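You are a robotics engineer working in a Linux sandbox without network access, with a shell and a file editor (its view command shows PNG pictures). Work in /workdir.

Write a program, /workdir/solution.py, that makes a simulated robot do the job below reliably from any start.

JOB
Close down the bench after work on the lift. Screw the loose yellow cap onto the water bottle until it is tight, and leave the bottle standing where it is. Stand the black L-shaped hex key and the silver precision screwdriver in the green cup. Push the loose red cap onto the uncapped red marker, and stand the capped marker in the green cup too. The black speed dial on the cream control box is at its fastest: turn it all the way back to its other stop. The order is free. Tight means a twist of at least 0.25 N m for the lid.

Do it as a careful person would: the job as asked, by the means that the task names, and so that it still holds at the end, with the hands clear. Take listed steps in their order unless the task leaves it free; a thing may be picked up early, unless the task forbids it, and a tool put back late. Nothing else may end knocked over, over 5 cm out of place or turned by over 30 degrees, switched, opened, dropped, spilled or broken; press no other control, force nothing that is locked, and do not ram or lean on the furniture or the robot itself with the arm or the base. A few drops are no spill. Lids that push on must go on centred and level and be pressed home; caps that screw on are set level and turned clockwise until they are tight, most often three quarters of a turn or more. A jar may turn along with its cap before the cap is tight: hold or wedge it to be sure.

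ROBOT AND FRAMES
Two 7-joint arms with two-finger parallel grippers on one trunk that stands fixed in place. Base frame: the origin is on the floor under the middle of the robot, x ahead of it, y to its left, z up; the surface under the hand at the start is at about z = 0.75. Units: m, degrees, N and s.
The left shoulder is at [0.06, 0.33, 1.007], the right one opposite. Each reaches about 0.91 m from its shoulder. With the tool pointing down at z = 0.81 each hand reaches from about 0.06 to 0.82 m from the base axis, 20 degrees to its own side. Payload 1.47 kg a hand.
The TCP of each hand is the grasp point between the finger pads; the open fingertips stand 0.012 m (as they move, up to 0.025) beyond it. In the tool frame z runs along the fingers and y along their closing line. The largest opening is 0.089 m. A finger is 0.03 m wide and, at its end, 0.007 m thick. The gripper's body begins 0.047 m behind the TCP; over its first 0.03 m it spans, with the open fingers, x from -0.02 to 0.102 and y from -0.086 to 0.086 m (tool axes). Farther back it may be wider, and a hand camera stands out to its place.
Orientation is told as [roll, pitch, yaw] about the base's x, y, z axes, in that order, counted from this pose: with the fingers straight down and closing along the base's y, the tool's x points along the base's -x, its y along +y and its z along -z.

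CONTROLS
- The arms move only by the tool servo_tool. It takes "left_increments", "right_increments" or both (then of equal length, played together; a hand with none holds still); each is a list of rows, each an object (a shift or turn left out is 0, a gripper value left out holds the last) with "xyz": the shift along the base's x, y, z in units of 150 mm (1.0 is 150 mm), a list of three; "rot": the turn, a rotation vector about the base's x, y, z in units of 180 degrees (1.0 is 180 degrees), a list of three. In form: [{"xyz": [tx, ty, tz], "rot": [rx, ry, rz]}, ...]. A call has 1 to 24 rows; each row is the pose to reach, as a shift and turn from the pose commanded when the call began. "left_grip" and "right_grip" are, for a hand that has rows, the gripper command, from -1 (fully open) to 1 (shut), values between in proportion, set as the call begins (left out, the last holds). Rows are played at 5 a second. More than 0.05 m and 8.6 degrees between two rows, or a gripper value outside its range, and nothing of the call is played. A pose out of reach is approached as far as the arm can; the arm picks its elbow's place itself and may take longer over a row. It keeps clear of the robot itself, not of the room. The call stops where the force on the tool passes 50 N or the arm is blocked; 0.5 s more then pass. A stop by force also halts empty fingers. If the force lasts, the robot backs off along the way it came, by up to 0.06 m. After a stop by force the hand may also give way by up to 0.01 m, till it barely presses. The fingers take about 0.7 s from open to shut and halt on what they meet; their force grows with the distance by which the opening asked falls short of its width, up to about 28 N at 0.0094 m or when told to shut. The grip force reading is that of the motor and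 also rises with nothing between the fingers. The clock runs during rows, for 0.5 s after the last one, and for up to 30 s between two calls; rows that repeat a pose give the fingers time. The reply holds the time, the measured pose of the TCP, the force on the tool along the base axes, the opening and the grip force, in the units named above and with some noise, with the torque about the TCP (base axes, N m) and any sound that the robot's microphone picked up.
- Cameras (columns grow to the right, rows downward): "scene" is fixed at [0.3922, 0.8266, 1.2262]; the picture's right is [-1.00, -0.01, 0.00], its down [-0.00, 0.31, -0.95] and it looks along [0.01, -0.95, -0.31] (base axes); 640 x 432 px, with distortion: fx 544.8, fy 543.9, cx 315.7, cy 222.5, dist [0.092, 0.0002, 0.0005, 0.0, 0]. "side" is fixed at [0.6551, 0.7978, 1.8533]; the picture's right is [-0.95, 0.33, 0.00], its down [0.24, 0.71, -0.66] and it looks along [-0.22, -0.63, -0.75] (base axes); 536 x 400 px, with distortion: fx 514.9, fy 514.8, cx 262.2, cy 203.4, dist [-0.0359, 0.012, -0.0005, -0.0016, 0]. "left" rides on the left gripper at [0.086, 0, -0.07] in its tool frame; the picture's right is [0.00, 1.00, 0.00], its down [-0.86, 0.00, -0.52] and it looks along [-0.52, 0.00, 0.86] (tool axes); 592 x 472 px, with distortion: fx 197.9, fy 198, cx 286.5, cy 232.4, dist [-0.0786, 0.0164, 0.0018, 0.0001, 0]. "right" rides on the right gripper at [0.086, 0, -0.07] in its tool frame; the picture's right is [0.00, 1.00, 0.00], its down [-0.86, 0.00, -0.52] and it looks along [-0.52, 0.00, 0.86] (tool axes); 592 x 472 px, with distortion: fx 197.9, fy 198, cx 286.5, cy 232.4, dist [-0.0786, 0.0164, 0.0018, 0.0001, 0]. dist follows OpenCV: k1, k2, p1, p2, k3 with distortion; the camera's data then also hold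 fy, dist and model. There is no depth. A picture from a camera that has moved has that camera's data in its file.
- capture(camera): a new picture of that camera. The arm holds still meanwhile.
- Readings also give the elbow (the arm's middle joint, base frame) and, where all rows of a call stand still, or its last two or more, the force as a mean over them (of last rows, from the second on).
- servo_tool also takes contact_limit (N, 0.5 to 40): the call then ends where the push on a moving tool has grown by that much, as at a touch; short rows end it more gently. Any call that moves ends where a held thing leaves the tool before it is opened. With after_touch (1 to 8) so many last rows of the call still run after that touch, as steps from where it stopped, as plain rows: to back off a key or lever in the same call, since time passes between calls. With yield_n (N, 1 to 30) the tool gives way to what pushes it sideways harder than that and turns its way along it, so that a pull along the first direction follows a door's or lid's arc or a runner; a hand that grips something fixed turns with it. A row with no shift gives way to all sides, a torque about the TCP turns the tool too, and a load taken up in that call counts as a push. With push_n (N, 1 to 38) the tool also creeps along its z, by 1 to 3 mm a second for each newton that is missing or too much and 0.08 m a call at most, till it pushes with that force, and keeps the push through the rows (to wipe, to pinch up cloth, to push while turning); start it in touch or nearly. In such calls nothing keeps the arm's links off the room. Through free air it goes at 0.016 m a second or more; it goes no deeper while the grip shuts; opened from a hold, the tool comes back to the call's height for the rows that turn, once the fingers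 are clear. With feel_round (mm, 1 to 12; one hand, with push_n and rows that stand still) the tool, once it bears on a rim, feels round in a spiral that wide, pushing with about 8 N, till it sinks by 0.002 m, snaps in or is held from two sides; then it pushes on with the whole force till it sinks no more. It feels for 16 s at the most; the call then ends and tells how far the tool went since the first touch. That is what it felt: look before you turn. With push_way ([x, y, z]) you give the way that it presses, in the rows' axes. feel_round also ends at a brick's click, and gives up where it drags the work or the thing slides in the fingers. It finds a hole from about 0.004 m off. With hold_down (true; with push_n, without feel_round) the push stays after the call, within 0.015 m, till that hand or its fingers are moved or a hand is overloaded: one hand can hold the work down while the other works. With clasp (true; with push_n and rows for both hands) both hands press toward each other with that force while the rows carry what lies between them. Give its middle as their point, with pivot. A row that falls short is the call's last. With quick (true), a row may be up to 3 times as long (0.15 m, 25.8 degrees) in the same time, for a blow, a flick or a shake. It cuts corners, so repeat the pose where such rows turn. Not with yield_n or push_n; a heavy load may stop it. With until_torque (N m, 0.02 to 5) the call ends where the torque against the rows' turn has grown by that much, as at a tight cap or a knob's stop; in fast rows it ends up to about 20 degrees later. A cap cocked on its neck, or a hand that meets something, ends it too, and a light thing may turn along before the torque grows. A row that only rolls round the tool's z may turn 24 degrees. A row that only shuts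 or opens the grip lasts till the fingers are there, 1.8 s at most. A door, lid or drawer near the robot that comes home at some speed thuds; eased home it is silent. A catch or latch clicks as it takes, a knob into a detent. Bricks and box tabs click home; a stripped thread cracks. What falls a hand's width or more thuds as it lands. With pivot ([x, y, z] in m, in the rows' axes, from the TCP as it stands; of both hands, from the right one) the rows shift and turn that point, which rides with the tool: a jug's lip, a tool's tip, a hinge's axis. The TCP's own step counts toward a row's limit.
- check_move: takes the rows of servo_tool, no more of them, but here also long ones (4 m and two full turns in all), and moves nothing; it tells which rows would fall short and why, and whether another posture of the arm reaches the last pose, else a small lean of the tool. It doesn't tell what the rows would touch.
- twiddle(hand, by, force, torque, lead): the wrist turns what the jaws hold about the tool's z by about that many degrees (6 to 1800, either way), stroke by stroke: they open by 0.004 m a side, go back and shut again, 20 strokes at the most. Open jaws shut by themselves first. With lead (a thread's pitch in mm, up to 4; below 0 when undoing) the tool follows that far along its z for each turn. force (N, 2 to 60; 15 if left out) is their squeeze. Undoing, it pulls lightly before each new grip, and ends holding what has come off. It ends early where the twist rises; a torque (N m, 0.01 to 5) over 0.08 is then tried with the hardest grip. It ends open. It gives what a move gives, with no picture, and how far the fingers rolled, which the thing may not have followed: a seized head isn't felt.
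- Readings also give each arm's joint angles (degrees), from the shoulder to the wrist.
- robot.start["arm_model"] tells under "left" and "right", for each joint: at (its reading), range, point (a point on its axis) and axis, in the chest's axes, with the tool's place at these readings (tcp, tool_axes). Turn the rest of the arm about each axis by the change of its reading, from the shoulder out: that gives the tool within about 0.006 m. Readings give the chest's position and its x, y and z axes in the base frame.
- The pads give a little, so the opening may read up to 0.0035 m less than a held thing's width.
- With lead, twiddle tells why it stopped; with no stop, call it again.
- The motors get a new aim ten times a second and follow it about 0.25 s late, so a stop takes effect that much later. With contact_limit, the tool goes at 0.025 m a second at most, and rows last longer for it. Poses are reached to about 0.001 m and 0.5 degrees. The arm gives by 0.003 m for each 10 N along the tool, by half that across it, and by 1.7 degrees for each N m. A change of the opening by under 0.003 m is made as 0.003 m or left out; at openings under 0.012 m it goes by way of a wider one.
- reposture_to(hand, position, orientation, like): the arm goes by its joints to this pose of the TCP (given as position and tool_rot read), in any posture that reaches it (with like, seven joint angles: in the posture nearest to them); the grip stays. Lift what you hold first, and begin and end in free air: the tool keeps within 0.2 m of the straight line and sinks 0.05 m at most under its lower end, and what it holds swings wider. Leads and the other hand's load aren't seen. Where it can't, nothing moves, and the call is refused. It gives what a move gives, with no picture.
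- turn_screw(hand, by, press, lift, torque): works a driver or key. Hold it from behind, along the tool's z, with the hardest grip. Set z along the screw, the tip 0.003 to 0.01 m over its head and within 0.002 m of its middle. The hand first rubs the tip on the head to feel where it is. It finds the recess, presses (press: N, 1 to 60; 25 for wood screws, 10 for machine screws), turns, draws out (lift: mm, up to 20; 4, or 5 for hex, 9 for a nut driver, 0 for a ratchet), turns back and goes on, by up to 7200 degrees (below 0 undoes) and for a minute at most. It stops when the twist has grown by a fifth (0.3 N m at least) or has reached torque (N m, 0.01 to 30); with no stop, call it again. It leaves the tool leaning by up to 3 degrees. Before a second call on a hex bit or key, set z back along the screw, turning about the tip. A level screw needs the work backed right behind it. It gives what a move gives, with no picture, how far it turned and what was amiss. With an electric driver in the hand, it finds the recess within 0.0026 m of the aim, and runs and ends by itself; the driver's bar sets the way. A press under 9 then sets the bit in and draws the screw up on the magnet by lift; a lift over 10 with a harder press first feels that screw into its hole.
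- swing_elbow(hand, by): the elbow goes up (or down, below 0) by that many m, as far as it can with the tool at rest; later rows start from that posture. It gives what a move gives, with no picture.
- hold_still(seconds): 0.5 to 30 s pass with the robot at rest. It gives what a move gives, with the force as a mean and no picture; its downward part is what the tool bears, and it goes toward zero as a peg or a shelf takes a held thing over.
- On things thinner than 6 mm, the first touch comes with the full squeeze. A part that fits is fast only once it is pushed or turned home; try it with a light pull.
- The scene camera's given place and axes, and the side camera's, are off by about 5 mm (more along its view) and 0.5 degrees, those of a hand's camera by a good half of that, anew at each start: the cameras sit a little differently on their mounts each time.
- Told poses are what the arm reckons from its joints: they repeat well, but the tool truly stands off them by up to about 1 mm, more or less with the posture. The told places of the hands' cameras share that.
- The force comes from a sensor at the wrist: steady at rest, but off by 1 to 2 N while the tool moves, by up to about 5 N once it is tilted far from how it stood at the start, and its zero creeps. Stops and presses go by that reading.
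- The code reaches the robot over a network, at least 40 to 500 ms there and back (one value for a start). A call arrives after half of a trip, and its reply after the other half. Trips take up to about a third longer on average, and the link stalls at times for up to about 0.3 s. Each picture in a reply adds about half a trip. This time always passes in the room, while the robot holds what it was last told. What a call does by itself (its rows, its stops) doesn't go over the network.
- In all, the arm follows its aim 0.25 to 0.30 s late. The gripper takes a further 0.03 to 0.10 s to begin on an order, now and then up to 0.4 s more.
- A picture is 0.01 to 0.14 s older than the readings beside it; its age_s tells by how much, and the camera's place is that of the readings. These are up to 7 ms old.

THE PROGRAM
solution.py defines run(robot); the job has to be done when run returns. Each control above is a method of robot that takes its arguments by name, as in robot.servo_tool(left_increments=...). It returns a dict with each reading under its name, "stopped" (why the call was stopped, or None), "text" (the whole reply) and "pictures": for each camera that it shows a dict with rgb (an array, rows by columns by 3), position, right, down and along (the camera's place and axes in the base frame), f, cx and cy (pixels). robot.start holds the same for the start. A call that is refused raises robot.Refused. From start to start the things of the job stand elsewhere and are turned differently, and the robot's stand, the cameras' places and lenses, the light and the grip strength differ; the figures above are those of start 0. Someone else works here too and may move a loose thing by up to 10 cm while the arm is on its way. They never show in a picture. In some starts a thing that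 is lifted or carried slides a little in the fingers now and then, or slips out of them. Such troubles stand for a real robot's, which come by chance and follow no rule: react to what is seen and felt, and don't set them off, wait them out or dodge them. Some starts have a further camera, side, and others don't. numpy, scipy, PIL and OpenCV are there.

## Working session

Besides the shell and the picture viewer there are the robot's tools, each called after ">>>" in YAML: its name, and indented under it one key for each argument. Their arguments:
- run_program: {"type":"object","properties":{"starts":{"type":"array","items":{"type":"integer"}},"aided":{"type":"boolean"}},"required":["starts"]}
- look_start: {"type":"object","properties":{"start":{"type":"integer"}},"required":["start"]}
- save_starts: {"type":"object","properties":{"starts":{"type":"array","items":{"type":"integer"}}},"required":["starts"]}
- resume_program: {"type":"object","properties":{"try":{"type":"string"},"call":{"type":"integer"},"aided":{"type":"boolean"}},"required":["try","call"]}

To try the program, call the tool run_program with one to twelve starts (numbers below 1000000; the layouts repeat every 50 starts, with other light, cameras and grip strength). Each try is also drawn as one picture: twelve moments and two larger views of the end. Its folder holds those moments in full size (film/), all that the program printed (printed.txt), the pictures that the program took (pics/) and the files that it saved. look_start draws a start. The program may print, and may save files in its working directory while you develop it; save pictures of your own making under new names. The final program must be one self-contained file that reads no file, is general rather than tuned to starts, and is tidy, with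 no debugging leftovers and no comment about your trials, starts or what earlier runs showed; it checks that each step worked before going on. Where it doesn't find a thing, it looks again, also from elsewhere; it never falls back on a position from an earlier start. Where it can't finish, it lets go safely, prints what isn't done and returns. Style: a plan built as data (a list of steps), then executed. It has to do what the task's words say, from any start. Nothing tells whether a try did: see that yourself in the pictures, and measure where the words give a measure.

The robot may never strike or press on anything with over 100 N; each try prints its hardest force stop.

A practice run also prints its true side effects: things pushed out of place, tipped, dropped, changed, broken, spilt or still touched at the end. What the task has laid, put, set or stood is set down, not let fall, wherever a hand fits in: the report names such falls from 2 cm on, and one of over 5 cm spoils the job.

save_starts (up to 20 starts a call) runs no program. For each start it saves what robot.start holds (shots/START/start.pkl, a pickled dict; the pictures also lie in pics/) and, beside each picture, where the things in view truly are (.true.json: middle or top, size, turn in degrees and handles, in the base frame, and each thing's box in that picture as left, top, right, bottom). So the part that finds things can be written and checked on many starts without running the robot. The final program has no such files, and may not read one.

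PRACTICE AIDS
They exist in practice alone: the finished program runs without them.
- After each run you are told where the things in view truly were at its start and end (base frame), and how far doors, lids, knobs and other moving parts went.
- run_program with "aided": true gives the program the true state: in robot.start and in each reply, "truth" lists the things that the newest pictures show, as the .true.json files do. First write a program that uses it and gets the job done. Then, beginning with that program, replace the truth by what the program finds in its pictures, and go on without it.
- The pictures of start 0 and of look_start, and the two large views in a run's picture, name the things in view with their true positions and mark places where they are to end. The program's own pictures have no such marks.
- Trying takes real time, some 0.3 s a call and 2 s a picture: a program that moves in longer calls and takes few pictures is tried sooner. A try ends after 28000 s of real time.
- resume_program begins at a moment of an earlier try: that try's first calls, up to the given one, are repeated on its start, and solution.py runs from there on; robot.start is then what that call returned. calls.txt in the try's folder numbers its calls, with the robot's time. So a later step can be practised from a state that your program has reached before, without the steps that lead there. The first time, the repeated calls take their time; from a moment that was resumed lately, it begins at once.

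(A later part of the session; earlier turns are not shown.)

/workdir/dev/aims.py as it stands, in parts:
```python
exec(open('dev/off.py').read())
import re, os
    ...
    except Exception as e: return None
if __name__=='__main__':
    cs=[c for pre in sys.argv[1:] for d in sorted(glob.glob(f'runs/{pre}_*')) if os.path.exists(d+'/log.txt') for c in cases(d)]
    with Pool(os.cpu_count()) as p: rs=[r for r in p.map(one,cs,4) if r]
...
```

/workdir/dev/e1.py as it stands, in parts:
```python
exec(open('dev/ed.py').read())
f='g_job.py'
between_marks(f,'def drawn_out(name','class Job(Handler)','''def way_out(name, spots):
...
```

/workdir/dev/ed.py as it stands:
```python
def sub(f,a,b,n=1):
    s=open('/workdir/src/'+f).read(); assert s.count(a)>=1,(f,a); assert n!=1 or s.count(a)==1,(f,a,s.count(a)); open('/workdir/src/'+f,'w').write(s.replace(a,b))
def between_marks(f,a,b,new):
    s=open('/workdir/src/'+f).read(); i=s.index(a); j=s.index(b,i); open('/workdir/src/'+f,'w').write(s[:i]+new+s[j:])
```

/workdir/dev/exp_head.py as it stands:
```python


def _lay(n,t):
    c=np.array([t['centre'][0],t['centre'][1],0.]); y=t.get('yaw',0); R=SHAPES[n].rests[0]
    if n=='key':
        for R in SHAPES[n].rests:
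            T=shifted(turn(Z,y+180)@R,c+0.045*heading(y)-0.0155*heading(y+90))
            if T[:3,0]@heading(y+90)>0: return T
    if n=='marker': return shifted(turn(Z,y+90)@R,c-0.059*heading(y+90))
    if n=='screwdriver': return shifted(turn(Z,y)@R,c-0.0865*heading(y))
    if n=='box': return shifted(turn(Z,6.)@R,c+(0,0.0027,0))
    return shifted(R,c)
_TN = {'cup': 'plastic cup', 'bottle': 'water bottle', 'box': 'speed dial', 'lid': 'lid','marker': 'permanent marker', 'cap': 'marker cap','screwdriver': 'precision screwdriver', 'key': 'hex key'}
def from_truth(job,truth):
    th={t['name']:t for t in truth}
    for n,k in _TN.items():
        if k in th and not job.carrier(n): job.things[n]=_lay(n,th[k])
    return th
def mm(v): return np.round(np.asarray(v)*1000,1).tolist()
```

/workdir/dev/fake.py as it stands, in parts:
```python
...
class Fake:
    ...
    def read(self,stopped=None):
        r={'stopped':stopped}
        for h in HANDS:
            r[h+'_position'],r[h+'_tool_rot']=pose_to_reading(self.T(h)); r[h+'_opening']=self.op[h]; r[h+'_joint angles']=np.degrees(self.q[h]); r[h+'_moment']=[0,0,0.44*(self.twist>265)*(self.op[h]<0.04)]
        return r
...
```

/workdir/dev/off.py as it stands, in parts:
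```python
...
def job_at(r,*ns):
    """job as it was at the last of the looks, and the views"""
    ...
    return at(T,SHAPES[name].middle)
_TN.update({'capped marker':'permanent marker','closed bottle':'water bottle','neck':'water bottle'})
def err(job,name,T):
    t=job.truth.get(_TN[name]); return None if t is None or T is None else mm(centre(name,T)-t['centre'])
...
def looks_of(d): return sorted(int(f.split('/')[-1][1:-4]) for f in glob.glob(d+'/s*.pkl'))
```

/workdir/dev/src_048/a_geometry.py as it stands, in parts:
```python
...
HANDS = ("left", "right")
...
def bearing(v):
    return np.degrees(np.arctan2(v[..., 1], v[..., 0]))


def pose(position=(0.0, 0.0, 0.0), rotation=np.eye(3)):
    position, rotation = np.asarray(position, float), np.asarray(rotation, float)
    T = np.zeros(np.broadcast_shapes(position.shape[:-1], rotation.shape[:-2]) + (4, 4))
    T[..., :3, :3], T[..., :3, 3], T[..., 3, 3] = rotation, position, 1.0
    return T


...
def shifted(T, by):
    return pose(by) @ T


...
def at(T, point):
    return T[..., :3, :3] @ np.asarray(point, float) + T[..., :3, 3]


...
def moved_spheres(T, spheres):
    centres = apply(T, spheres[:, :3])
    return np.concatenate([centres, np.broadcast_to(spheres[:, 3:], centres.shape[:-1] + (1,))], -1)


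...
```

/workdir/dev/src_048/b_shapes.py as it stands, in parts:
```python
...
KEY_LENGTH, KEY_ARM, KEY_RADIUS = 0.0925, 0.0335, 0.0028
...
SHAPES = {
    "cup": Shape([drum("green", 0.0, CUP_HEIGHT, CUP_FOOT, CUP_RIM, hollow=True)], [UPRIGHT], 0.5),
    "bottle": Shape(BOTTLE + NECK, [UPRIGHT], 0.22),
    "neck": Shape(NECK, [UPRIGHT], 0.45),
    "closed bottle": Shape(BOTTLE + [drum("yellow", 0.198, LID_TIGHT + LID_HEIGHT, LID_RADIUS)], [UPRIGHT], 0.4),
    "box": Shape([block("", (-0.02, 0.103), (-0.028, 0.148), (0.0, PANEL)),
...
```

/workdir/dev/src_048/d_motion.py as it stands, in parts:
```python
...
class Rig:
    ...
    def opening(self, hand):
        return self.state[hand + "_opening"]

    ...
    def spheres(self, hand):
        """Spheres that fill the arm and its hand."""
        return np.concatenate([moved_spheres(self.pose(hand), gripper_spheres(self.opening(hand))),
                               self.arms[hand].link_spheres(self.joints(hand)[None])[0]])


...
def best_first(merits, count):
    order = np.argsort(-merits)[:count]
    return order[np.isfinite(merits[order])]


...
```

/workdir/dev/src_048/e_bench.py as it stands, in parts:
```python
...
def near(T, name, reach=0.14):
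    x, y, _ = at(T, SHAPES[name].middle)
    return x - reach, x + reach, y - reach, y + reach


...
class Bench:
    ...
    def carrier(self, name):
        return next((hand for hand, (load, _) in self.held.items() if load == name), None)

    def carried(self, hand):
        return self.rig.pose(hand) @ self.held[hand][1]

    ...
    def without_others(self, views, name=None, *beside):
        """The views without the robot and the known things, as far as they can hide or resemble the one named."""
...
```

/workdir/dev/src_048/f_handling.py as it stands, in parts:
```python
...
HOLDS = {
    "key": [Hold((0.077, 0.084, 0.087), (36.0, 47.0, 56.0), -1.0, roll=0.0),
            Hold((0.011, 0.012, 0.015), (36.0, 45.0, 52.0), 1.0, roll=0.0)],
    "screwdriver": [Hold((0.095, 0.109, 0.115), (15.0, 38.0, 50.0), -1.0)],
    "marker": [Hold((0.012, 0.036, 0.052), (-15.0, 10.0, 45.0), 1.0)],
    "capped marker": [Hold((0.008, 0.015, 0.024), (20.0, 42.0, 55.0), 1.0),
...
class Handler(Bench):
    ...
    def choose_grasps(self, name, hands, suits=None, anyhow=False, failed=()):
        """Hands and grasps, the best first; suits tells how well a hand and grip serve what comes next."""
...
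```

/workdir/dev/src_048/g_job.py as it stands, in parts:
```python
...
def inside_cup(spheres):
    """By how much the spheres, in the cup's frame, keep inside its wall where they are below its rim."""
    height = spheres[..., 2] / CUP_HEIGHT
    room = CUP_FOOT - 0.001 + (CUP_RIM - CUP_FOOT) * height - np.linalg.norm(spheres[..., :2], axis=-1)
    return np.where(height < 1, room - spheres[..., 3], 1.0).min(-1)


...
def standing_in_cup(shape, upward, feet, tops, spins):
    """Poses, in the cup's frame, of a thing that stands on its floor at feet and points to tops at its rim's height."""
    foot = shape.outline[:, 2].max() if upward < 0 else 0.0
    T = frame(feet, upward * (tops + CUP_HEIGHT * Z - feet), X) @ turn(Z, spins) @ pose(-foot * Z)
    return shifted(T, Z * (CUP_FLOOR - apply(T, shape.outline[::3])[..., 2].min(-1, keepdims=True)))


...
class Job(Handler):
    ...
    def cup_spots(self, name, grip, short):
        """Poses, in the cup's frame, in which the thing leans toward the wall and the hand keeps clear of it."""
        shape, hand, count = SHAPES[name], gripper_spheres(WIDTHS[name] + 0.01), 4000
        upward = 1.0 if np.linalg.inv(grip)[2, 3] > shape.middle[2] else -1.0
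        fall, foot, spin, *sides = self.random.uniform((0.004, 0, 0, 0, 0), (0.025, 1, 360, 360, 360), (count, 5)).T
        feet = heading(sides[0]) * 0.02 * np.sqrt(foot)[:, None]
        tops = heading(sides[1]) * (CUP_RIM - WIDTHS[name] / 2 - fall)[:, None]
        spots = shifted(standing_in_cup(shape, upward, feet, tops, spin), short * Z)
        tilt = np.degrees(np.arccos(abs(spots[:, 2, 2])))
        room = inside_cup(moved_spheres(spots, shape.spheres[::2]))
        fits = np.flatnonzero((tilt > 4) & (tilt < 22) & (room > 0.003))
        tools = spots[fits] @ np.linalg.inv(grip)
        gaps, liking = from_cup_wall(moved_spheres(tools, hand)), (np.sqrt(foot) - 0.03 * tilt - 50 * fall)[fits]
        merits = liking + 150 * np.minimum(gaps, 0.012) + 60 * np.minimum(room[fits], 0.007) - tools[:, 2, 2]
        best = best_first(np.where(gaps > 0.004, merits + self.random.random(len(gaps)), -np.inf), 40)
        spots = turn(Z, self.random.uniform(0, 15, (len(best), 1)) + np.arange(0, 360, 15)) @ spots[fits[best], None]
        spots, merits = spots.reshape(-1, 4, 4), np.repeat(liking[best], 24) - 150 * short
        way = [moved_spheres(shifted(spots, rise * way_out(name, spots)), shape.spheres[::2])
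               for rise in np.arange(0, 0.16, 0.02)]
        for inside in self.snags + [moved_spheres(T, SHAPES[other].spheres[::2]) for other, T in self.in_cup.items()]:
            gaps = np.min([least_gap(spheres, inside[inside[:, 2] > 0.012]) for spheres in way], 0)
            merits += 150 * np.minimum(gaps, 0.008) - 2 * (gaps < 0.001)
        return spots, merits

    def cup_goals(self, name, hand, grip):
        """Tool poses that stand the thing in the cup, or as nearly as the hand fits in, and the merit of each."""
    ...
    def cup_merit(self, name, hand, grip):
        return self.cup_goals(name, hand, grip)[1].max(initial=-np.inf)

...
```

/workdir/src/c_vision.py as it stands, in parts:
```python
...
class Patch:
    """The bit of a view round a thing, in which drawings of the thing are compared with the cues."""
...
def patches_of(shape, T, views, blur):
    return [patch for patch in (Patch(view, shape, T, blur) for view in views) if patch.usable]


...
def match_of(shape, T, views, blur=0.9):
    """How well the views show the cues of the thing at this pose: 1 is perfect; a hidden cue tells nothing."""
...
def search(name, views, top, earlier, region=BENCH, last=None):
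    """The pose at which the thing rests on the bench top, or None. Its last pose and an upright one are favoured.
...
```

```bash
cd /workdir; sed -i "s/AMPLE = [0-9]*/AMPLE = 30000/" src/c_vision.py; cat > dev/notice.py <<'E'
exec(open('dev/off.py').read())
import re, os
from multiprocessing import Pool
def one(c):
    r,n=c; out=[]
    try: job,(v,)=job_at(r,n)
    except Exception as e: return out
    if job.top is None: return out
    for name in ('cup','bottle','closed bottle','box'):
        if name not in job.things: continue
        shape,last=SHAPES[name],job.things[name]; clear=job.without_others([v],name); res=[]
        for ample in (1e9,30000):
            Patch.AMPLE=ample
            ps=patches_of(shape,last,clear,0.9); share=max([p.shares.min() for p in ps],default=0)
            m=match_of(shape,last,clear,1.6); m9=match_of(shape,last,clear)
            res.append((round(float(share),2),round(m,2),round(m9,2),share>0.5 and m<(0.72 if name=='cup' else 0.6*shape.least_match)))
        if res[0]!=res[1]:
            T=search(name,clear,job.top,job.earlier,near(last,name),last) if res[1][3] else None
            out.append((r,n,name,res,err(job,name,last),err(job,name,T)))
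    return out
if __name__=='__main__':
    cs=[(d[5:],n) for pre in sys.argv[1:] for d in sorted(glob.glob(f'runs/{pre}_*')) for n in looks_of(d) if n<900]
    with Pool(2) as p: rs=[r for o in p.map(one,cs,16) for r in o]
    pickle.dump(rs,open('dev/notice.pkl','wb')); print(len(cs),len(rs))
    for r in rs:
        if r[3][0][3]!=r[3][1][3] or (r[2]=='cup' and (r[3][0][2]>0.62)!=(r[3][1][2]>0.62) and r[3][0][2]>0.62): print(*r)
    for name in ('cup','bottle','closed bottle','box'):
        a=np.array([[r[3][0][2],r[3][1][2]] for r in rs if r[2]==name])
        if len(a): print(name,len(a),np.percentile(a,[1,5,25,50],axis=0).round(2).T.tolist())
E
time OMP_NUM_THREADS=1 python dev/notice.py 046 047 048
```

```text
2090 171
cup 152 [[0.3, 0.3, 0.3, 0.3], [0.38, 0.65, 0.86, 0.93]]
closed bottle 16 [[0.24, 0.24, 0.24, 0.24], [0.23, 0.24, 0.33, 0.38]]
box 3 [[0.37, 0.37, 0.38, 0.39], [0.4, 0.4, 0.4, 0.41]]
real	2m1.933s
user	3m29.570s
sys	0m26.051s
```

```bash
cd /workdir; sed -n 1,6p runs/048_start171/calls.txt | cut -c1-200; grep -n "" runs/048_start171/calls.txt | sed -n 128,142p | cut -c1-220; cat dev/exp_head.py; cat src/d_motion.py | sed -n 1,90p
```

```text
1 0.3 s check_move
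2 5.9 s servo_tool
3 10.3 s servo_tool
4 10.6 s capture
5 11.2 s check_move
6 16.8 s servo_tool
128:128 287.7 s reposture_to
129:129 288.0 s check_move
130:130 289.9 s servo_tool
131:131 290.3 s capture
132:132 293.5 s check_move
133:133 298.4 s servo_tool
134:134 298.6 s capture
135:135 299.1 s check_move
136:136 303.9 s servo_tool
137:137 304.2 s capture
138:138 307.9 s check_move
139:139 312.4 s servo_tool
140:140 312.7 s capture
141:141 313.2 s check_move
142:142 318.4 s servo_tool


def _lay(n,t):
    c=np.array([t['centre'][0],t['centre'][1],0.]); y=t.get('yaw',0); R=SHAPES[n].rests[0]
    if n=='key':
        for R in SHAPES[n].rests:
            T=shifted(turn(Z,y+180)@R,c+0.045*heading(y)-0.0155*heading(y+90))
            if T[:3,0]@heading(y+90)>0: return T
    if n=='marker': return shifted(turn(Z,y+90)@R,c-0.059*heading(y+90))
    if n=='screwdriver': return shifted(turn(Z,y)@R,c-0.0865*heading(y))
    if n=='box': return shifted(turn(Z,6.)@R,c+(0,0.0027,0))
    return shifted(R,c)
_TN = {'cup': 'plastic cup', 'bottle': 'water bottle', 'box': 'speed dial', 'lid': 'lid','marker': 'permanent marker', 'cap': 'marker cap','screwdriver': 'precision screwdriver', 'key': 'hex key'}
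def from_truth(job,truth):
    th={t['name']:t for t in truth}
    for n,k in _TN.items():
        if k in th and not job.carrier(n): job.things[n]=_lay(n,th[k])
    return th
def mm(v): return np.round(np.asarray(v)*1000,1).tolist()


# ---------------------------------------------------------------- the robot's controls

def rows_of(shifts, spins):
    return [{"xyz": (shift / 0.15).tolist(), "rot": (spin / np.pi).tolist()} for shift, spin in zip(shifts, spins)]


class Rig:
    """The robot's controls and readings, in terms of poses."""

    def __init__(self, robot):
        self.robot, self.state, self.heard = robot, dict(robot.start), ""
        self.arms = {hand: Arm(robot.start, hand) for hand in HANDS}

    def call(self, name, **arguments):
        try:
            reply = getattr(self.robot, name)(**arguments)
        except self.robot.Refused as refusal:
            raise Trouble(f"{name} was refused: {refusal}") from None
        self.state.update(reply)
        self.heard += str(reply.get("heard", ""))
        return reply

    def pose(self, hand):
        return reading_to_pose(self.state[hand + "_position"], self.state[hand + "_tool_rot"])

    def joints(self, hand):
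        return np.radians(self.state[hand + "_joint angles"])

    def opening(self, hand):
        return self.state[hand + "_opening"]

    def force(self, hand):
        return np.array(self.state[hand + "_ft_force"])

    def moment(self, hand):
        return np.array(self.state[hand + "_moment"])

    def picture(self, hand):
        return self.call("capture", camera=hand)["pictures"][hand]

    def play(self, hand, path, opening=None, **options):
        """Plays the poses as rows, and tells why if it was stopped on the way."""
        if opening is not None:
            options[hand + "_grip"] = float(np.clip(1 - 2 * opening / FULL_OPEN, -1, 1))
        base = self.pose(hand)
        for first in range(0, len(path), 24):
            poses = path[first:first + 24]
            options[hand + "_increments"] = rows_of(*difference(base, poses))
            reply = self.call("servo_tool", **options)
            stopped = reply["stopped"] or next((note for note in reply if "leant on something" in note), "")
            if stopped:
                return stopped
            base = poses[-1]
        return ""

    def gets_through(self, hand, path):
        """Whether the robot itself finds that the arm can follow the path."""
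        shifts, spins = difference(self.pose(hand), path)
        for k in range(1, len(path)):
            spins[k] += 2 * np.pi * unit(spins[k]) * np.round((spins[k - 1] - spins[k]) @ unit(spins[k]) / (2 * np.pi))
        picks = np.linspace(len(path) - 1, 0, min(len(path), 24)).astype(int)[::-1]
        reply = self.call("check_move", **{hand + "_increments": rows_of(shifts[picks], spins[picks])})
        return hand + " hand would fall short" not in reply

    def reposture(self, hand, T, posture):
        """Swings the arm into the posture; False if the robot finds no way there."""
        position, orientation = pose_to_reading(T)
        try:
            return not self.call("reposture_to", hand=hand, position=position, orientation=orientation,
                                 like=np.degrees(posture).tolist())["stopped"]
        except Trouble:
            return False

    def spheres(self, hand):
        """Spheres that fill the arm and its hand."""
        return np.concatenate([moved_spheres(self.pose(hand), gripper_spheres(self.opening(hand))),
                               self.arms[hand].link_spheres(self.joints(hand)[None])[0]])


# ---------------------------------------------------------------- keeping clear

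ALOFT = 1.15            # from this height of the TCP on, an arm may swing freely over all that is on the bench


def skin(spheres, count=120):
    """Points all over the spheres; one without a radius is a point."""
    height = np.linspace(-1, 1, count)[:, None]
    ball = heading(137.508 * np.arange(count)) * np.sqrt(1 - height ** 2) + height * Z
```

```bash
cd /workdir; grep -h "load key" runs/04[678]*/log.txt runs/03[5-8]*/log.txt | sed 's/.*grip//' | tr -d '[],' | awk '{print ($6>0)?"corner":"long end"}' | sort | uniq -c
```

```text
     17 corner
     62 long end
```

```bash
cd /workdir; sed -n 103,118p runs/048_start171/calls.txt | cut -c1-220; python - <<'E'
exec(open('dev/off.py').read())
np.set_printoptions(precision=3,suppress=True)
for n in (105,110,116):
    job,(v,)=job_at('048_start171',n)
    print(n, job.truth['hex key'])
    print(job.rig.pose('left'), job.rig.opening('left'))
    if job.held: print(job.carried('left'))
E
grep -l "load key.*grip.*, 0\.[5-9][0-9]*\]$" runs/04[678]*/log.txt runs/03[5-8]*/log.txt
```

```text
103 240.4 s servo_tool
104 241.7 s servo_tool
105 242.1 s capture
106 242.9 s check_move
107 244.1 s servo_tool
108 249.3 s servo_tool
109 253.0 s servo_tool
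110 253.3 s capture
111 254.8 s servo_tool
112 257.1 s servo_tool
113 257.9 s check_move
114 263.9 s servo_tool
115 264.9 s servo_tool
116 265.2 s capture
117 266.4 s check_move
118 270.0 s servo_tool
105 {'name': 'hex key', 'centre': [0.554, 0.123, 0.929], 'size': [0.095, 0.036, 0.005], 'yaw': 34.0, 'tilt': 87, 'foot_top_z': [0.88, 0.978], 'handles': [[0.569, 0.121, 0.918]]}
[[-0.096 -0.995  0.008  0.57 ]
 [-0.74   0.077  0.668  0.098]
 [-0.665  0.059 -0.744  0.97 ]
 [ 0.     0.     0.     1.   ]] 0.0063
[[-0.995  0.076 -0.062  0.572]
 [ 0.079  0.996 -0.05   0.123]
 [ 0.058 -0.054 -0.997  0.973]
 [ 0.     0.     0.     1.   ]]
110 {'name': 'hex key', 'centre': [0.554, 0.124, 0.808], 'size': [0.095, 0.036, 0.005], 'yaw': 41.0, 'tilt': 87, 'foot_top_z': [0.759, 0.857], 'handles': [[0.569, 0.123, 0.798]]}
[[-0.093 -0.996  0.012  0.57 ]
 [-0.747  0.078  0.661  0.1  ]
 [-0.659  0.052 -0.751  0.85 ]
 [ 0.     0.     0.     1.   ]] 0.0063
[[-0.995  0.079 -0.062  0.572]
 [ 0.082  0.995 -0.049  0.125]
 [ 0.058 -0.054 -0.997  0.853]
 [ 0.     0.     0.     1.   ]]
116 {'name': 'hex key', 'centre': [0.554, 0.131, 0.809], 'size': [0.095, 0.036, 0.005], 'yaw': 13.0, 'tilt': 83, 'foot_top_z': [0.76, 0.859], 'handles': [[0.565, 0.123, 0.798]]}
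[[ 0.627  0.71   0.319  0.541]
 [ 0.634 -0.704  0.32   0.071]
 [ 0.452  0.002 -0.892  0.93 ]
 [ 0.     0.     0.     1.   ]] 0.0599
runs/046_start135/log.txt
runs/047_start150/log.txt
runs/047_start153/log.txt
runs/047_start155/log.txt
runs/048_start167/log.txt
runs/048_start168/log.txt
runs/048_start171/log.txt
runs/035_start100/log.txt
runs/035_start76/log.txt
runs/036_start103/log.txt
runs/036_start104/log.txt
runs/036_start105/log.txt
runs/037_start114/log.txt
runs/037_start117/log.txt
runs/037_start119/log.txt
runs/038_start121/log.txt
runs/038_start126/log.txt
```

```bash
cd /workdir; cat > dev/corner.py <<'E'
exec(open('dev/off.py').read())
import re
for d in sys.argv[1:]:
    r=d.split('/')[1]; name='key'
    l=[l for l in open(d) if 'load key' in l][0]; n=int(l[:3])
    job,_=job_at(r,n); hand=job.carrier(name); grip=job.held[hand][1]
    goals,merits=job.cup_goals(name,hand,grip); best=best_first(merits,18)[::3]
    spots=np.linalg.inv(job.things['cup'])@goals[best]@grip
    sp=moved_spheres(spots,SHAPES[name].spheres)
    print(r,'finite',np.isfinite(merits).sum(),'best %.1f'%merits.max(initial=-np.inf),'foot',np.round(1e3*(sp[...,2]-sp[...,3]).min(-1)).tolist(),'reach',np.round(1e3*(np.linalg.norm(sp[...,:2],axis=-1)+sp[...,3]).max(-1)).tolist())
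E
L=$(grep -l "load key.*grip.*, 0\.[5-9][0-9]*\]$" runs/04[678]*/log.txt runs/03[5-8]*/log.txt); python dev/corner.py $L; python - <<'E'
exec(open('dev/ed.py').read())
sub('g_job.py',"""        spots = shifted(standing_in_cup(shape, upward, feet, tops, spin), short * Z)
        tilt = np.degrees(np.arccos(abs(spots[:, 2, 2])))
        room = inside_cup(moved_spheres(spots, shape.spheres[::2]))
""","""        spots = standing_in_cup(shape, upward, feet, tops, spin)
        tilt = np.degrees(np.arccos(abs(spots[:, 2, 2])))
        room, spots = inside_cup(moved_spheres(spots, shape.spheres[::2])), shifted(spots, short * Z)
""")
E
echo; python dev/corner.py $L
```

```text
046_start135 finite 629 best 1.5 foot [13.0, 13.0, 13.0, 13.0, 13.0, 13.0] reach [41.0, 41.0, 41.0, 41.0, 43.0, 43.0]
047_start150 finite 529 best 1.4 foot [13.0, 13.0, 13.0, 13.0, 13.0, 13.0] reach [44.0, 44.0, 44.0, 44.0, 45.0, 45.0]
047_start153 finite 635 best 1.4 foot [13.0, 13.0, 13.0, 13.0, 13.0, 13.0] reach [42.0, 42.0, 42.0, 42.0, 42.0, 42.0]
047_start155 finite 346 best 1.5 foot [13.0, 13.0, 13.0, 13.0, 13.0, 13.0] reach [40.0, 40.0, 41.0, 41.0, 39.0, 39.0]
048_start167 finite 200 best 1.5 foot [13.0, 13.0, 13.0, 13.0, 13.0, 13.0] reach [43.0, 43.0, 42.0, 45.0, 45.0, 44.0]
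048_start168 finite 867 best 1.6 foot [13.0, 13.0, 13.0, 13.0, 13.0, 13.0] reach [42.0, 42.0, 42.0, 42.0, 42.0, 42.0]
048_start171 finite 664 best 1.6 foot [13.0, 13.0, 13.0, 13.0, 13.0, 13.0] reach [42.0, 42.0, 42.0, 42.0, 41.0, 41.0]
035_start100 finite 522 best 1.4 foot [13.0, 13.0, 13.0, 13.0, 13.0, 13.0] reach [44.0, 44.0, 44.0, 44.0, 39.0, 39.0]
035_start76 finite 446 best 1.4 foot [13.0, 13.0, 13.0, 13.0, 13.0, 13.0] reach [44.0, 44.0, 44.0, 45.0, 45.0, 45.0]
036_start103 finite 626 best 1.5 foot [13.0, 13.0, 13.0, 13.0, 13.0, 13.0] reach [42.0, 42.0, 42.0, 42.0, 42.0, 42.0]
036_start104 finite 512 best 1.5 foot [13.0, 13.0, 13.0, 13.0, 13.0, 13.0] reach [42.0, 42.0, 42.0, 44.0, 44.0, 44.0]
036_start105 finite 373 best 1.5 foot [13.0, 13.0, 13.0, 13.0, 13.0, 13.0] reach [41.0, 41.0, 46.0, 46.0, 43.0, 43.0]
037_start114 finite 793 best 1.6 foot [13.0, 13.0, 13.0, 13.0, 13.0, 13.0] reach [43.0, 43.0, 43.0, 43.0, 43.0, 42.0]
037_start117 finite 215 best 1.4 foot [13.0, 13.0, 13.0, 13.0, 13.0, 13.0] reach [44.0, 43.0, 45.0, 45.0, 44.0, 41.0]
037_start119 finite 450 best 1.4 foot [13.0, 13.0, 13.0, 13.0, 13.0, 13.0] reach [43.0, 43.0, 43.0, 41.0, 41.0, 43.0]
038_start121 finite 646 best 1.7 foot [13.0, 13.0, 13.0, 13.0, 13.0, 13.0] reach [43.0, 43.0, 43.0, 43.0, 41.0, 41.0]
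038_start126 finite 387 best 1.4 foot [13.0, 13.0, 13.0, 13.0, 13.0, 13.0] reach [45.0, 45.0, 45.0, 45.0, 45.0, 45.0]

046_start135 finite 0 best -inf foot [] reach []
047_start150 finite 0 best -inf foot [] reach []
047_start153 finite 0 best -inf foot [] reach []
047_start155 finite 0 best -inf foot [] reach []
048_start167 finite 0 best -inf foot [] reach []
048_start168 finite 0 best -inf foot [] reach []
048_start171 finite 14 best 0.9 foot [13.0, 13.0, 13.0, 13.0, 13.0] reach [36.0, 36.0, 36.0, 36.0, 36.0]
035_start100 finite 0 best -inf foot [] reach []
035_start76 finite 0 best -inf foot [] reach []
036_start103 finite 0 best -inf foot [] reach []
036_start104 finite 0 best -inf foot [] reach []
036_start105 finite 0 best -inf foot [] reach []
037_start114 finite 0 best -inf foot [] reach []
037_start117 finite 0 best -inf foot [] reach []
037_start119 finite 0 best -inf foot [] reach []
038_start121 finite 0 best -inf foot [] reach []
038_start126 finite 0 best -inf foot [] reach []
```

```bash
cd /workdir; L=$(grep -l "load key.*grip.*, 0\.[5-9][0-9]*\]$" runs/04[678]*/log.txt runs/03[5-8]*/log.txt); for s in 0.014 0.018; do sed -i -E "s/for short in \(0.0, 0.01, (0\.01[0-9], )?0.035\)\[:[23] /for short in (0.0, 0.01, $s, 0.035)[:3 /" src/g_job.py; grep "for short in" src/g_job.py; python dev/corner.py $L; done
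```

```text
        for short in (0.0, 0.01, 0.014, 0.035)[:3 + any(WIDTHS[other] > WIDTHS[name] for other in self.in_cup)]:
046_start135 finite 0 best -inf foot [] reach []
047_start150 finite 0 best -inf foot [] reach []
047_start153 finite 0 best -inf foot [] reach []
047_start155 finite 15 best 0.5 foot [17.0, 17.0, 17.0, 17.0, 17.0] reach [35.0, 35.0, 35.0, 35.0, 35.0]
048_start167 finite 0 best -inf foot [] reach []
048_start168 finite 23 best 0.1 foot [17.0, 17.0, 17.0, 17.0, 17.0, 17.0] reach [31.0, 31.0, 31.0, 31.0, 31.0, 31.0]
048_start171 finite 14 best 0.9 foot [13.0, 13.0, 13.0, 13.0, 13.0] reach [36.0, 36.0, 36.0, 36.0, 36.0]
035_start100 finite 0 best -inf foot [] reach []
035_start76 finite 0 best -inf foot [] reach []
036_start103 finite 0 best -inf foot [] reach []
036_start104 finite 0 best -inf foot [] reach []
036_start105 finite 8 best 0.6 foot [17.0, 17.0, 17.0] reach [35.0, 35.0, 35.0]
037_start114 finite 0 best -inf foot [] reach []
037_start117 finite 0 best -inf foot [] reach []
037_start119 finite 0 best -inf foot [] reach []
038_start121 finite 0 best -inf foot [] reach []
038_start126 finite 0 best -inf foot [] reach []
        for short in (0.0, 0.01, 0.018, 0.035)[:3 + any(WIDTHS[other] > WIDTHS[name] for other in self.in_cup)]:
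046_start135 finite 86 best -0.3 foot [21.0, 21.0, 21.0, 21.0, 21.0, 21.0] reach [34.0, 34.0, 34.0, 34.0, 31.0, 31.0]
047_start150 finite 30 best -0.2 foot [21.0, 21.0, 21.0, 21.0, 21.0, 21.0] reach [34.0, 34.0, 34.0, 34.0, 34.0, 31.0]
047_start153 finite 106 best -0.5 foot [21.0, 21.0, 21.0, 21.0, 21.0, 21.0] reach [31.0, 31.0, 31.0, 31.0, 31.0, 31.0]
047_start155 finite 73 best -0.1 foot [21.0, 21.0, 21.0, 21.0, 21.0, 21.0] reach [35.0, 35.0, 35.0, 35.0, 35.0, 31.0]
048_start167 finite 0 best -inf foot [] reach []
048_start168 finite 504 best -0.3 foot [21.0, 21.0, 21.0, 21.0, 21.0, 21.0] reach [31.0, 31.0, 31.0, 31.0, 31.0, 31.0]
048_start171 finite 14 best 0.9 foot [13.0, 13.0, 13.0, 13.0, 13.0] reach [36.0, 36.0, 36.0, 36.0, 36.0]
035_start100 finite 0 best -inf foot [] reach []
035_start76 finite 21 best -0.1 foot [21.0, 21.0, 21.0, 21.0, 21.0, 21.0] reach [35.0, 35.0, 35.0, 35.0, 35.0, 35.0]
036_start103 finite 152 best -0.5 foot [21.0, 21.0, 21.0, 21.0, 21.0, 21.0] reach [31.0, 31.0, 31.0, 31.0, 31.0, 31.0]
036_start104 finite 121 best -0.6 foot [21.0, 21.0, 21.0, 21.0, 21.0, 21.0] reach [31.0, 31.0, 31.0, 31.0, 31.0, 31.0]
036_start105 finite 88 best -0.0 foot [21.0, 21.0, 21.0, 21.0, 21.0, 21.0] reach [35.0, 35.0, 35.0, 31.0, 31.0, 31.0]
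037_start114 finite 38 best -0.2 foot [21.0, 21.0, 21.0, 21.0, 21.0, 21.0] reach [36.0, 36.0, 36.0, 36.0, 36.0, 35.0]
037_start117 finite 5 best -0.1 foot [21.0, 21.0] reach [35.0, 35.0]
037_start119 finite 22 best -0.1 foot [21.0, 21.0, 21.0, 21.0, 21.0, 21.0] reach [36.0, 36.0, 36.0, 35.0, 35.0, 35.0]
038_start121 finite 203 best -0.6 foot [21.0, 21.0, 21.0, 21.0, 21.0, 21.0] reach [31.0, 31.0, 31.0, 31.0, 31.0, 31.0]
038_start126 finite 11 best -0.1 foot [21.0, 21.0, 21.0, 21.0] reach [35.0, 35.0, 35.0, 35.0]
```

```bash
cd /workdir; cat > dev/corner2.py <<'E'
exec(open('dev/off.py').read())
import re
ALL=list(HOLDS['key'])
for d in sys.argv[1:]:
    r=d.split('/')[1]; name='key'
    l=[l for l in open(d) if 'refit key' in l][0]; n=int(l[:3])
    job,_=job_at(r,n); T=job.things['key']; out=[]
    for holds in ([ALL[0]],[ALL[1]]):
        HOLDS['key']=holds
        out.append([len(job.choose_grasps('key',[h],lambda hand,grip: job.cup_merit(name,hand,grip))) for h in HANDS])
    print(r,'key',np.round(at(T,SHAPES['key'].middle)[:2],2),'long end toward %.0f'%bearing(T[:3,2]),'cup',np.round(job.things['cup'][:2,3],2),out,flush=True)
E
L=$(grep -l "load key.*grip.*, 0\.[5-9][0-9]*\]$" runs/04[678]*/log.txt runs/03[5-8]*/log.txt); python dev/corner2.py $L; grep -c " slide " runs/04[678]*/log.txt runs/03[5-8]*/log.txt | grep -v ":0"
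```

```text
046_start135 key [0.39 0.34] long end toward -100 cup [ 0.49 -0.04] [[14, 0], [4, 0]]
047_start150 key [0.34 0.1 ] long end toward -94 cup [ 0.44 -0.01] [[0, 0], [3, 1]]
047_start153 key [0.46 0.32] long end toward -99 cup [0.57 0.1 ] [[0, 0], [12, 0]]
047_start155 key [0.49 0.22] long end toward 14 cup [0.57 0.1 ] [[0, 0], [2, 13]]
048_start167 key [0.5  0.18] long end toward -12 cup [0.6  0.13] [[0, 0], [0, 1]]
048_start168 key [0.4  0.25] long end toward -96 cup [0.49 0.13] [[0, 0], [12, 0]]
048_start171 key [0.54 0.21] long end toward -31 cup [0.57 0.1 ] [[0, 0], [14, 0]]
035_start100 key [0.34 0.1 ] long end toward -94 cup [ 0.44 -0.02] [[0, 0], [3, 3]]
035_start76 key [0.53 0.25] long end toward 12 cup [0.43 0.12] [[0, 0], [0, 2]]
036_start103 key [0.46 0.32] long end toward -98 cup [0.57 0.1 ] [[0, 0], [12, 0]]
036_start104 key [0.45 0.13] long end toward 65 cup [0.62 0.07] [[14, 0], [12, 14]]
036_start105 key [0.49 0.21] long end toward 15 cup [0.57 0.1 ] [[0, 0], [9, 12]]
037_start114 key [0.31 0.18] long end toward 157 cup [0.37 0.03] [[0, 0], [0, 2]]
037_start117 key [0.5  0.18] long end toward -12 cup [0.6  0.13] [[0, 0], [0, 2]]
037_start119 key [0.46 0.12] long end toward -77 cup [0.61 0.19] [[0, 0], [3, 0]]
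038_start121 key [0.54 0.21] long end toward -31 cup [0.57 0.1 ] [[0, 0], [11, 0]]
038_start126 key [0.53 0.25] long end toward 11 cup [0.43 0.12] [[0, 0], [5, 2]]
runs/046_start130/log.txt:1
runs/046_start136/log.txt:1
runs/047_start151/log.txt:1
runs/047_start156/log.txt:1
runs/047_start159/log.txt:1
runs/047_start161/log.txt:1
runs/048_start163/log.txt:1
runs/048_start169/log.txt:1
runs/048_start173/log.txt:1
runs/035_start101/log.txt:1
runs/035_start78/log.txt:1
runs/036_start106/log.txt:1
runs/036_start109/log.txt:1
runs/037_start113/log.txt:1
runs/038_start111/log.txt:1
runs/038_start123/log.txt:1
runs/038_start128/log.txt:1
```

```bash
cd /workdir; cat > dev/corner3.py <<'E'
exec(open('dev/off.py').read())
import re
for d in sys.argv[1:]:
    r=d.split('/')[1]; lines=open(d).read().split('\n')
    i=[i for i,l in enumerate(lines) if 'check_in_cup key' in l][0]; n=int(lines[i][:3]); ns=looks_of('runs/'+r)
    a=max(m for m in ns if m<n); b=min(m for m in ns if m>n)
    job,_=job_at(r,a); hand=job.carrier('key'); spot=np.linalg.inv(job.things['cup'])@job.carried(hand); t=job.truth['hex key']
    job2,_=job_at(r,b)
    print(r,'ST' in lines[i-1],t['foot_top_z'],'corner',mm(at(spot,(0,0,0))),'tip',mm(at(spot,(KEY_ARM,0,0))),'foot',mm(at(spot,(0,0,KEY_LENGTH))),'->',job2.truth['hex key']['foot_top_z'])
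E
L=$(grep -l "load key.*grip.*, 0\.[5-9][0-9]*\]$" runs/04[678]*/log.txt runs/03[5-8]*/log.txt); python dev/corner3.py $L
```

```text
046_start135 False [0.759, 0.857] corner [15.5, 18.2, 102.6] tip [42.0, -2.1, 104.5] foot [16.4, 10.8, 10.4] -> [0.753, 0.849]
047_start150 False [0.761, 0.857] corner [25.1, -1.3, 103.9] tip [29.2, 31.8, 101.5] foot [18.8, -7.3, 11.9] -> [0.753, 0.849]
047_start153 False [0.759, 0.857] corner [-14.0, -19.1, 101.9] tip [12.8, -39.0, 103.7] foot [-7.2, -18.0, 9.7] -> [0.753, 0.844]
047_start155 False [0.76, 0.856] corner [22.2, -11.6, 102.9] tip [38.1, 17.9, 103.1] foot [16.0, -7.5, 10.7] -> [0.753, 0.841]
048_start167 False [0.76, 0.857] corner [24.1, -9.4, 103.2] tip [34.3, 22.5, 104.6] foot [19.3, -3.6, 11.0] -> [0.753, 0.845]
048_start168 False [0.759, 0.856] corner [20.8, 12.2, 101.8] tip [4.1, 41.2, 103.7] foot [13.8, 14.3, 9.6] -> [0.753, 0.85]
048_start171 False [0.759, 0.857] corner [2.3, 24.2, 102.6] tip [-31.1, 27.0, 104.6] foot [-3.5, 19.7, 10.4] -> [0.76, 0.859]
035_start100 False [0.76, 0.856] corner [6.0, -24.2, 103.1] tip [38.7, -16.9, 104.4] foot [7.8, -14.9, 11.0] -> [0.753, 0.849]
035_start76 False [0.761, 0.856] corner [26.5, 1.8, 103.2] tip [19.4, 34.5, 102.8] foot [19.7, -1.0, 11.0] -> [0.753, 0.842]
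036_start103 False [0.759, 0.857] corner [22.6, 8.6, 102.6] tip [10.5, 39.7, 104.4] foot [16.1, 11.5, 10.4] -> [0.753, 0.851]
036_start104 False [0.761, 0.858] corner [12.3, -21.4, 106.5] tip [42.1, -6.4, 103.7] foot [2.9, -19.8, 14.5] -> [0.753, 0.843]
036_start105 False [0.76, 0.856] corner [22.0, -10.6, 103.0] tip [37.7, 19.0, 103.2] foot [16.2, -6.7, 10.7] -> [0.754, 0.851]
037_start114 False [0.76, 0.857] corner [20.3, -15.7, 102.7] tip [38.5, 12.4, 103.9] foot [14.0, -7.9, 10.8] -> [0.754, 0.851]
037_start117 False [0.762, 0.858] corner [26.2, -2.5, 104.6] tip [26.6, 30.9, 101.3] foot [12.2, -11.5, 13.6] -> [0.753, 0.847]
037_start119 False [0.761, 0.856] corner [5.3, -25.0, 101.7] tip [38.3, -19.3, 102.6] foot [6.8, -18.0, 9.4] -> [0.753, 0.844]
038_start121 False [0.76, 0.857] corner [-3.5, 24.1, 101.3] tip [29.9, 26.3, 103.6] foot [3.6, 17.2, 9.3] -> [0.753, 0.847]
038_start126 False [0.76, 0.856] corner [-22.8, 14.0, 102.4] tip [-36.6, -16.5, 101.8] foot [-14.9, 12.2, 10.3] -> [0.753, 0.844]
```

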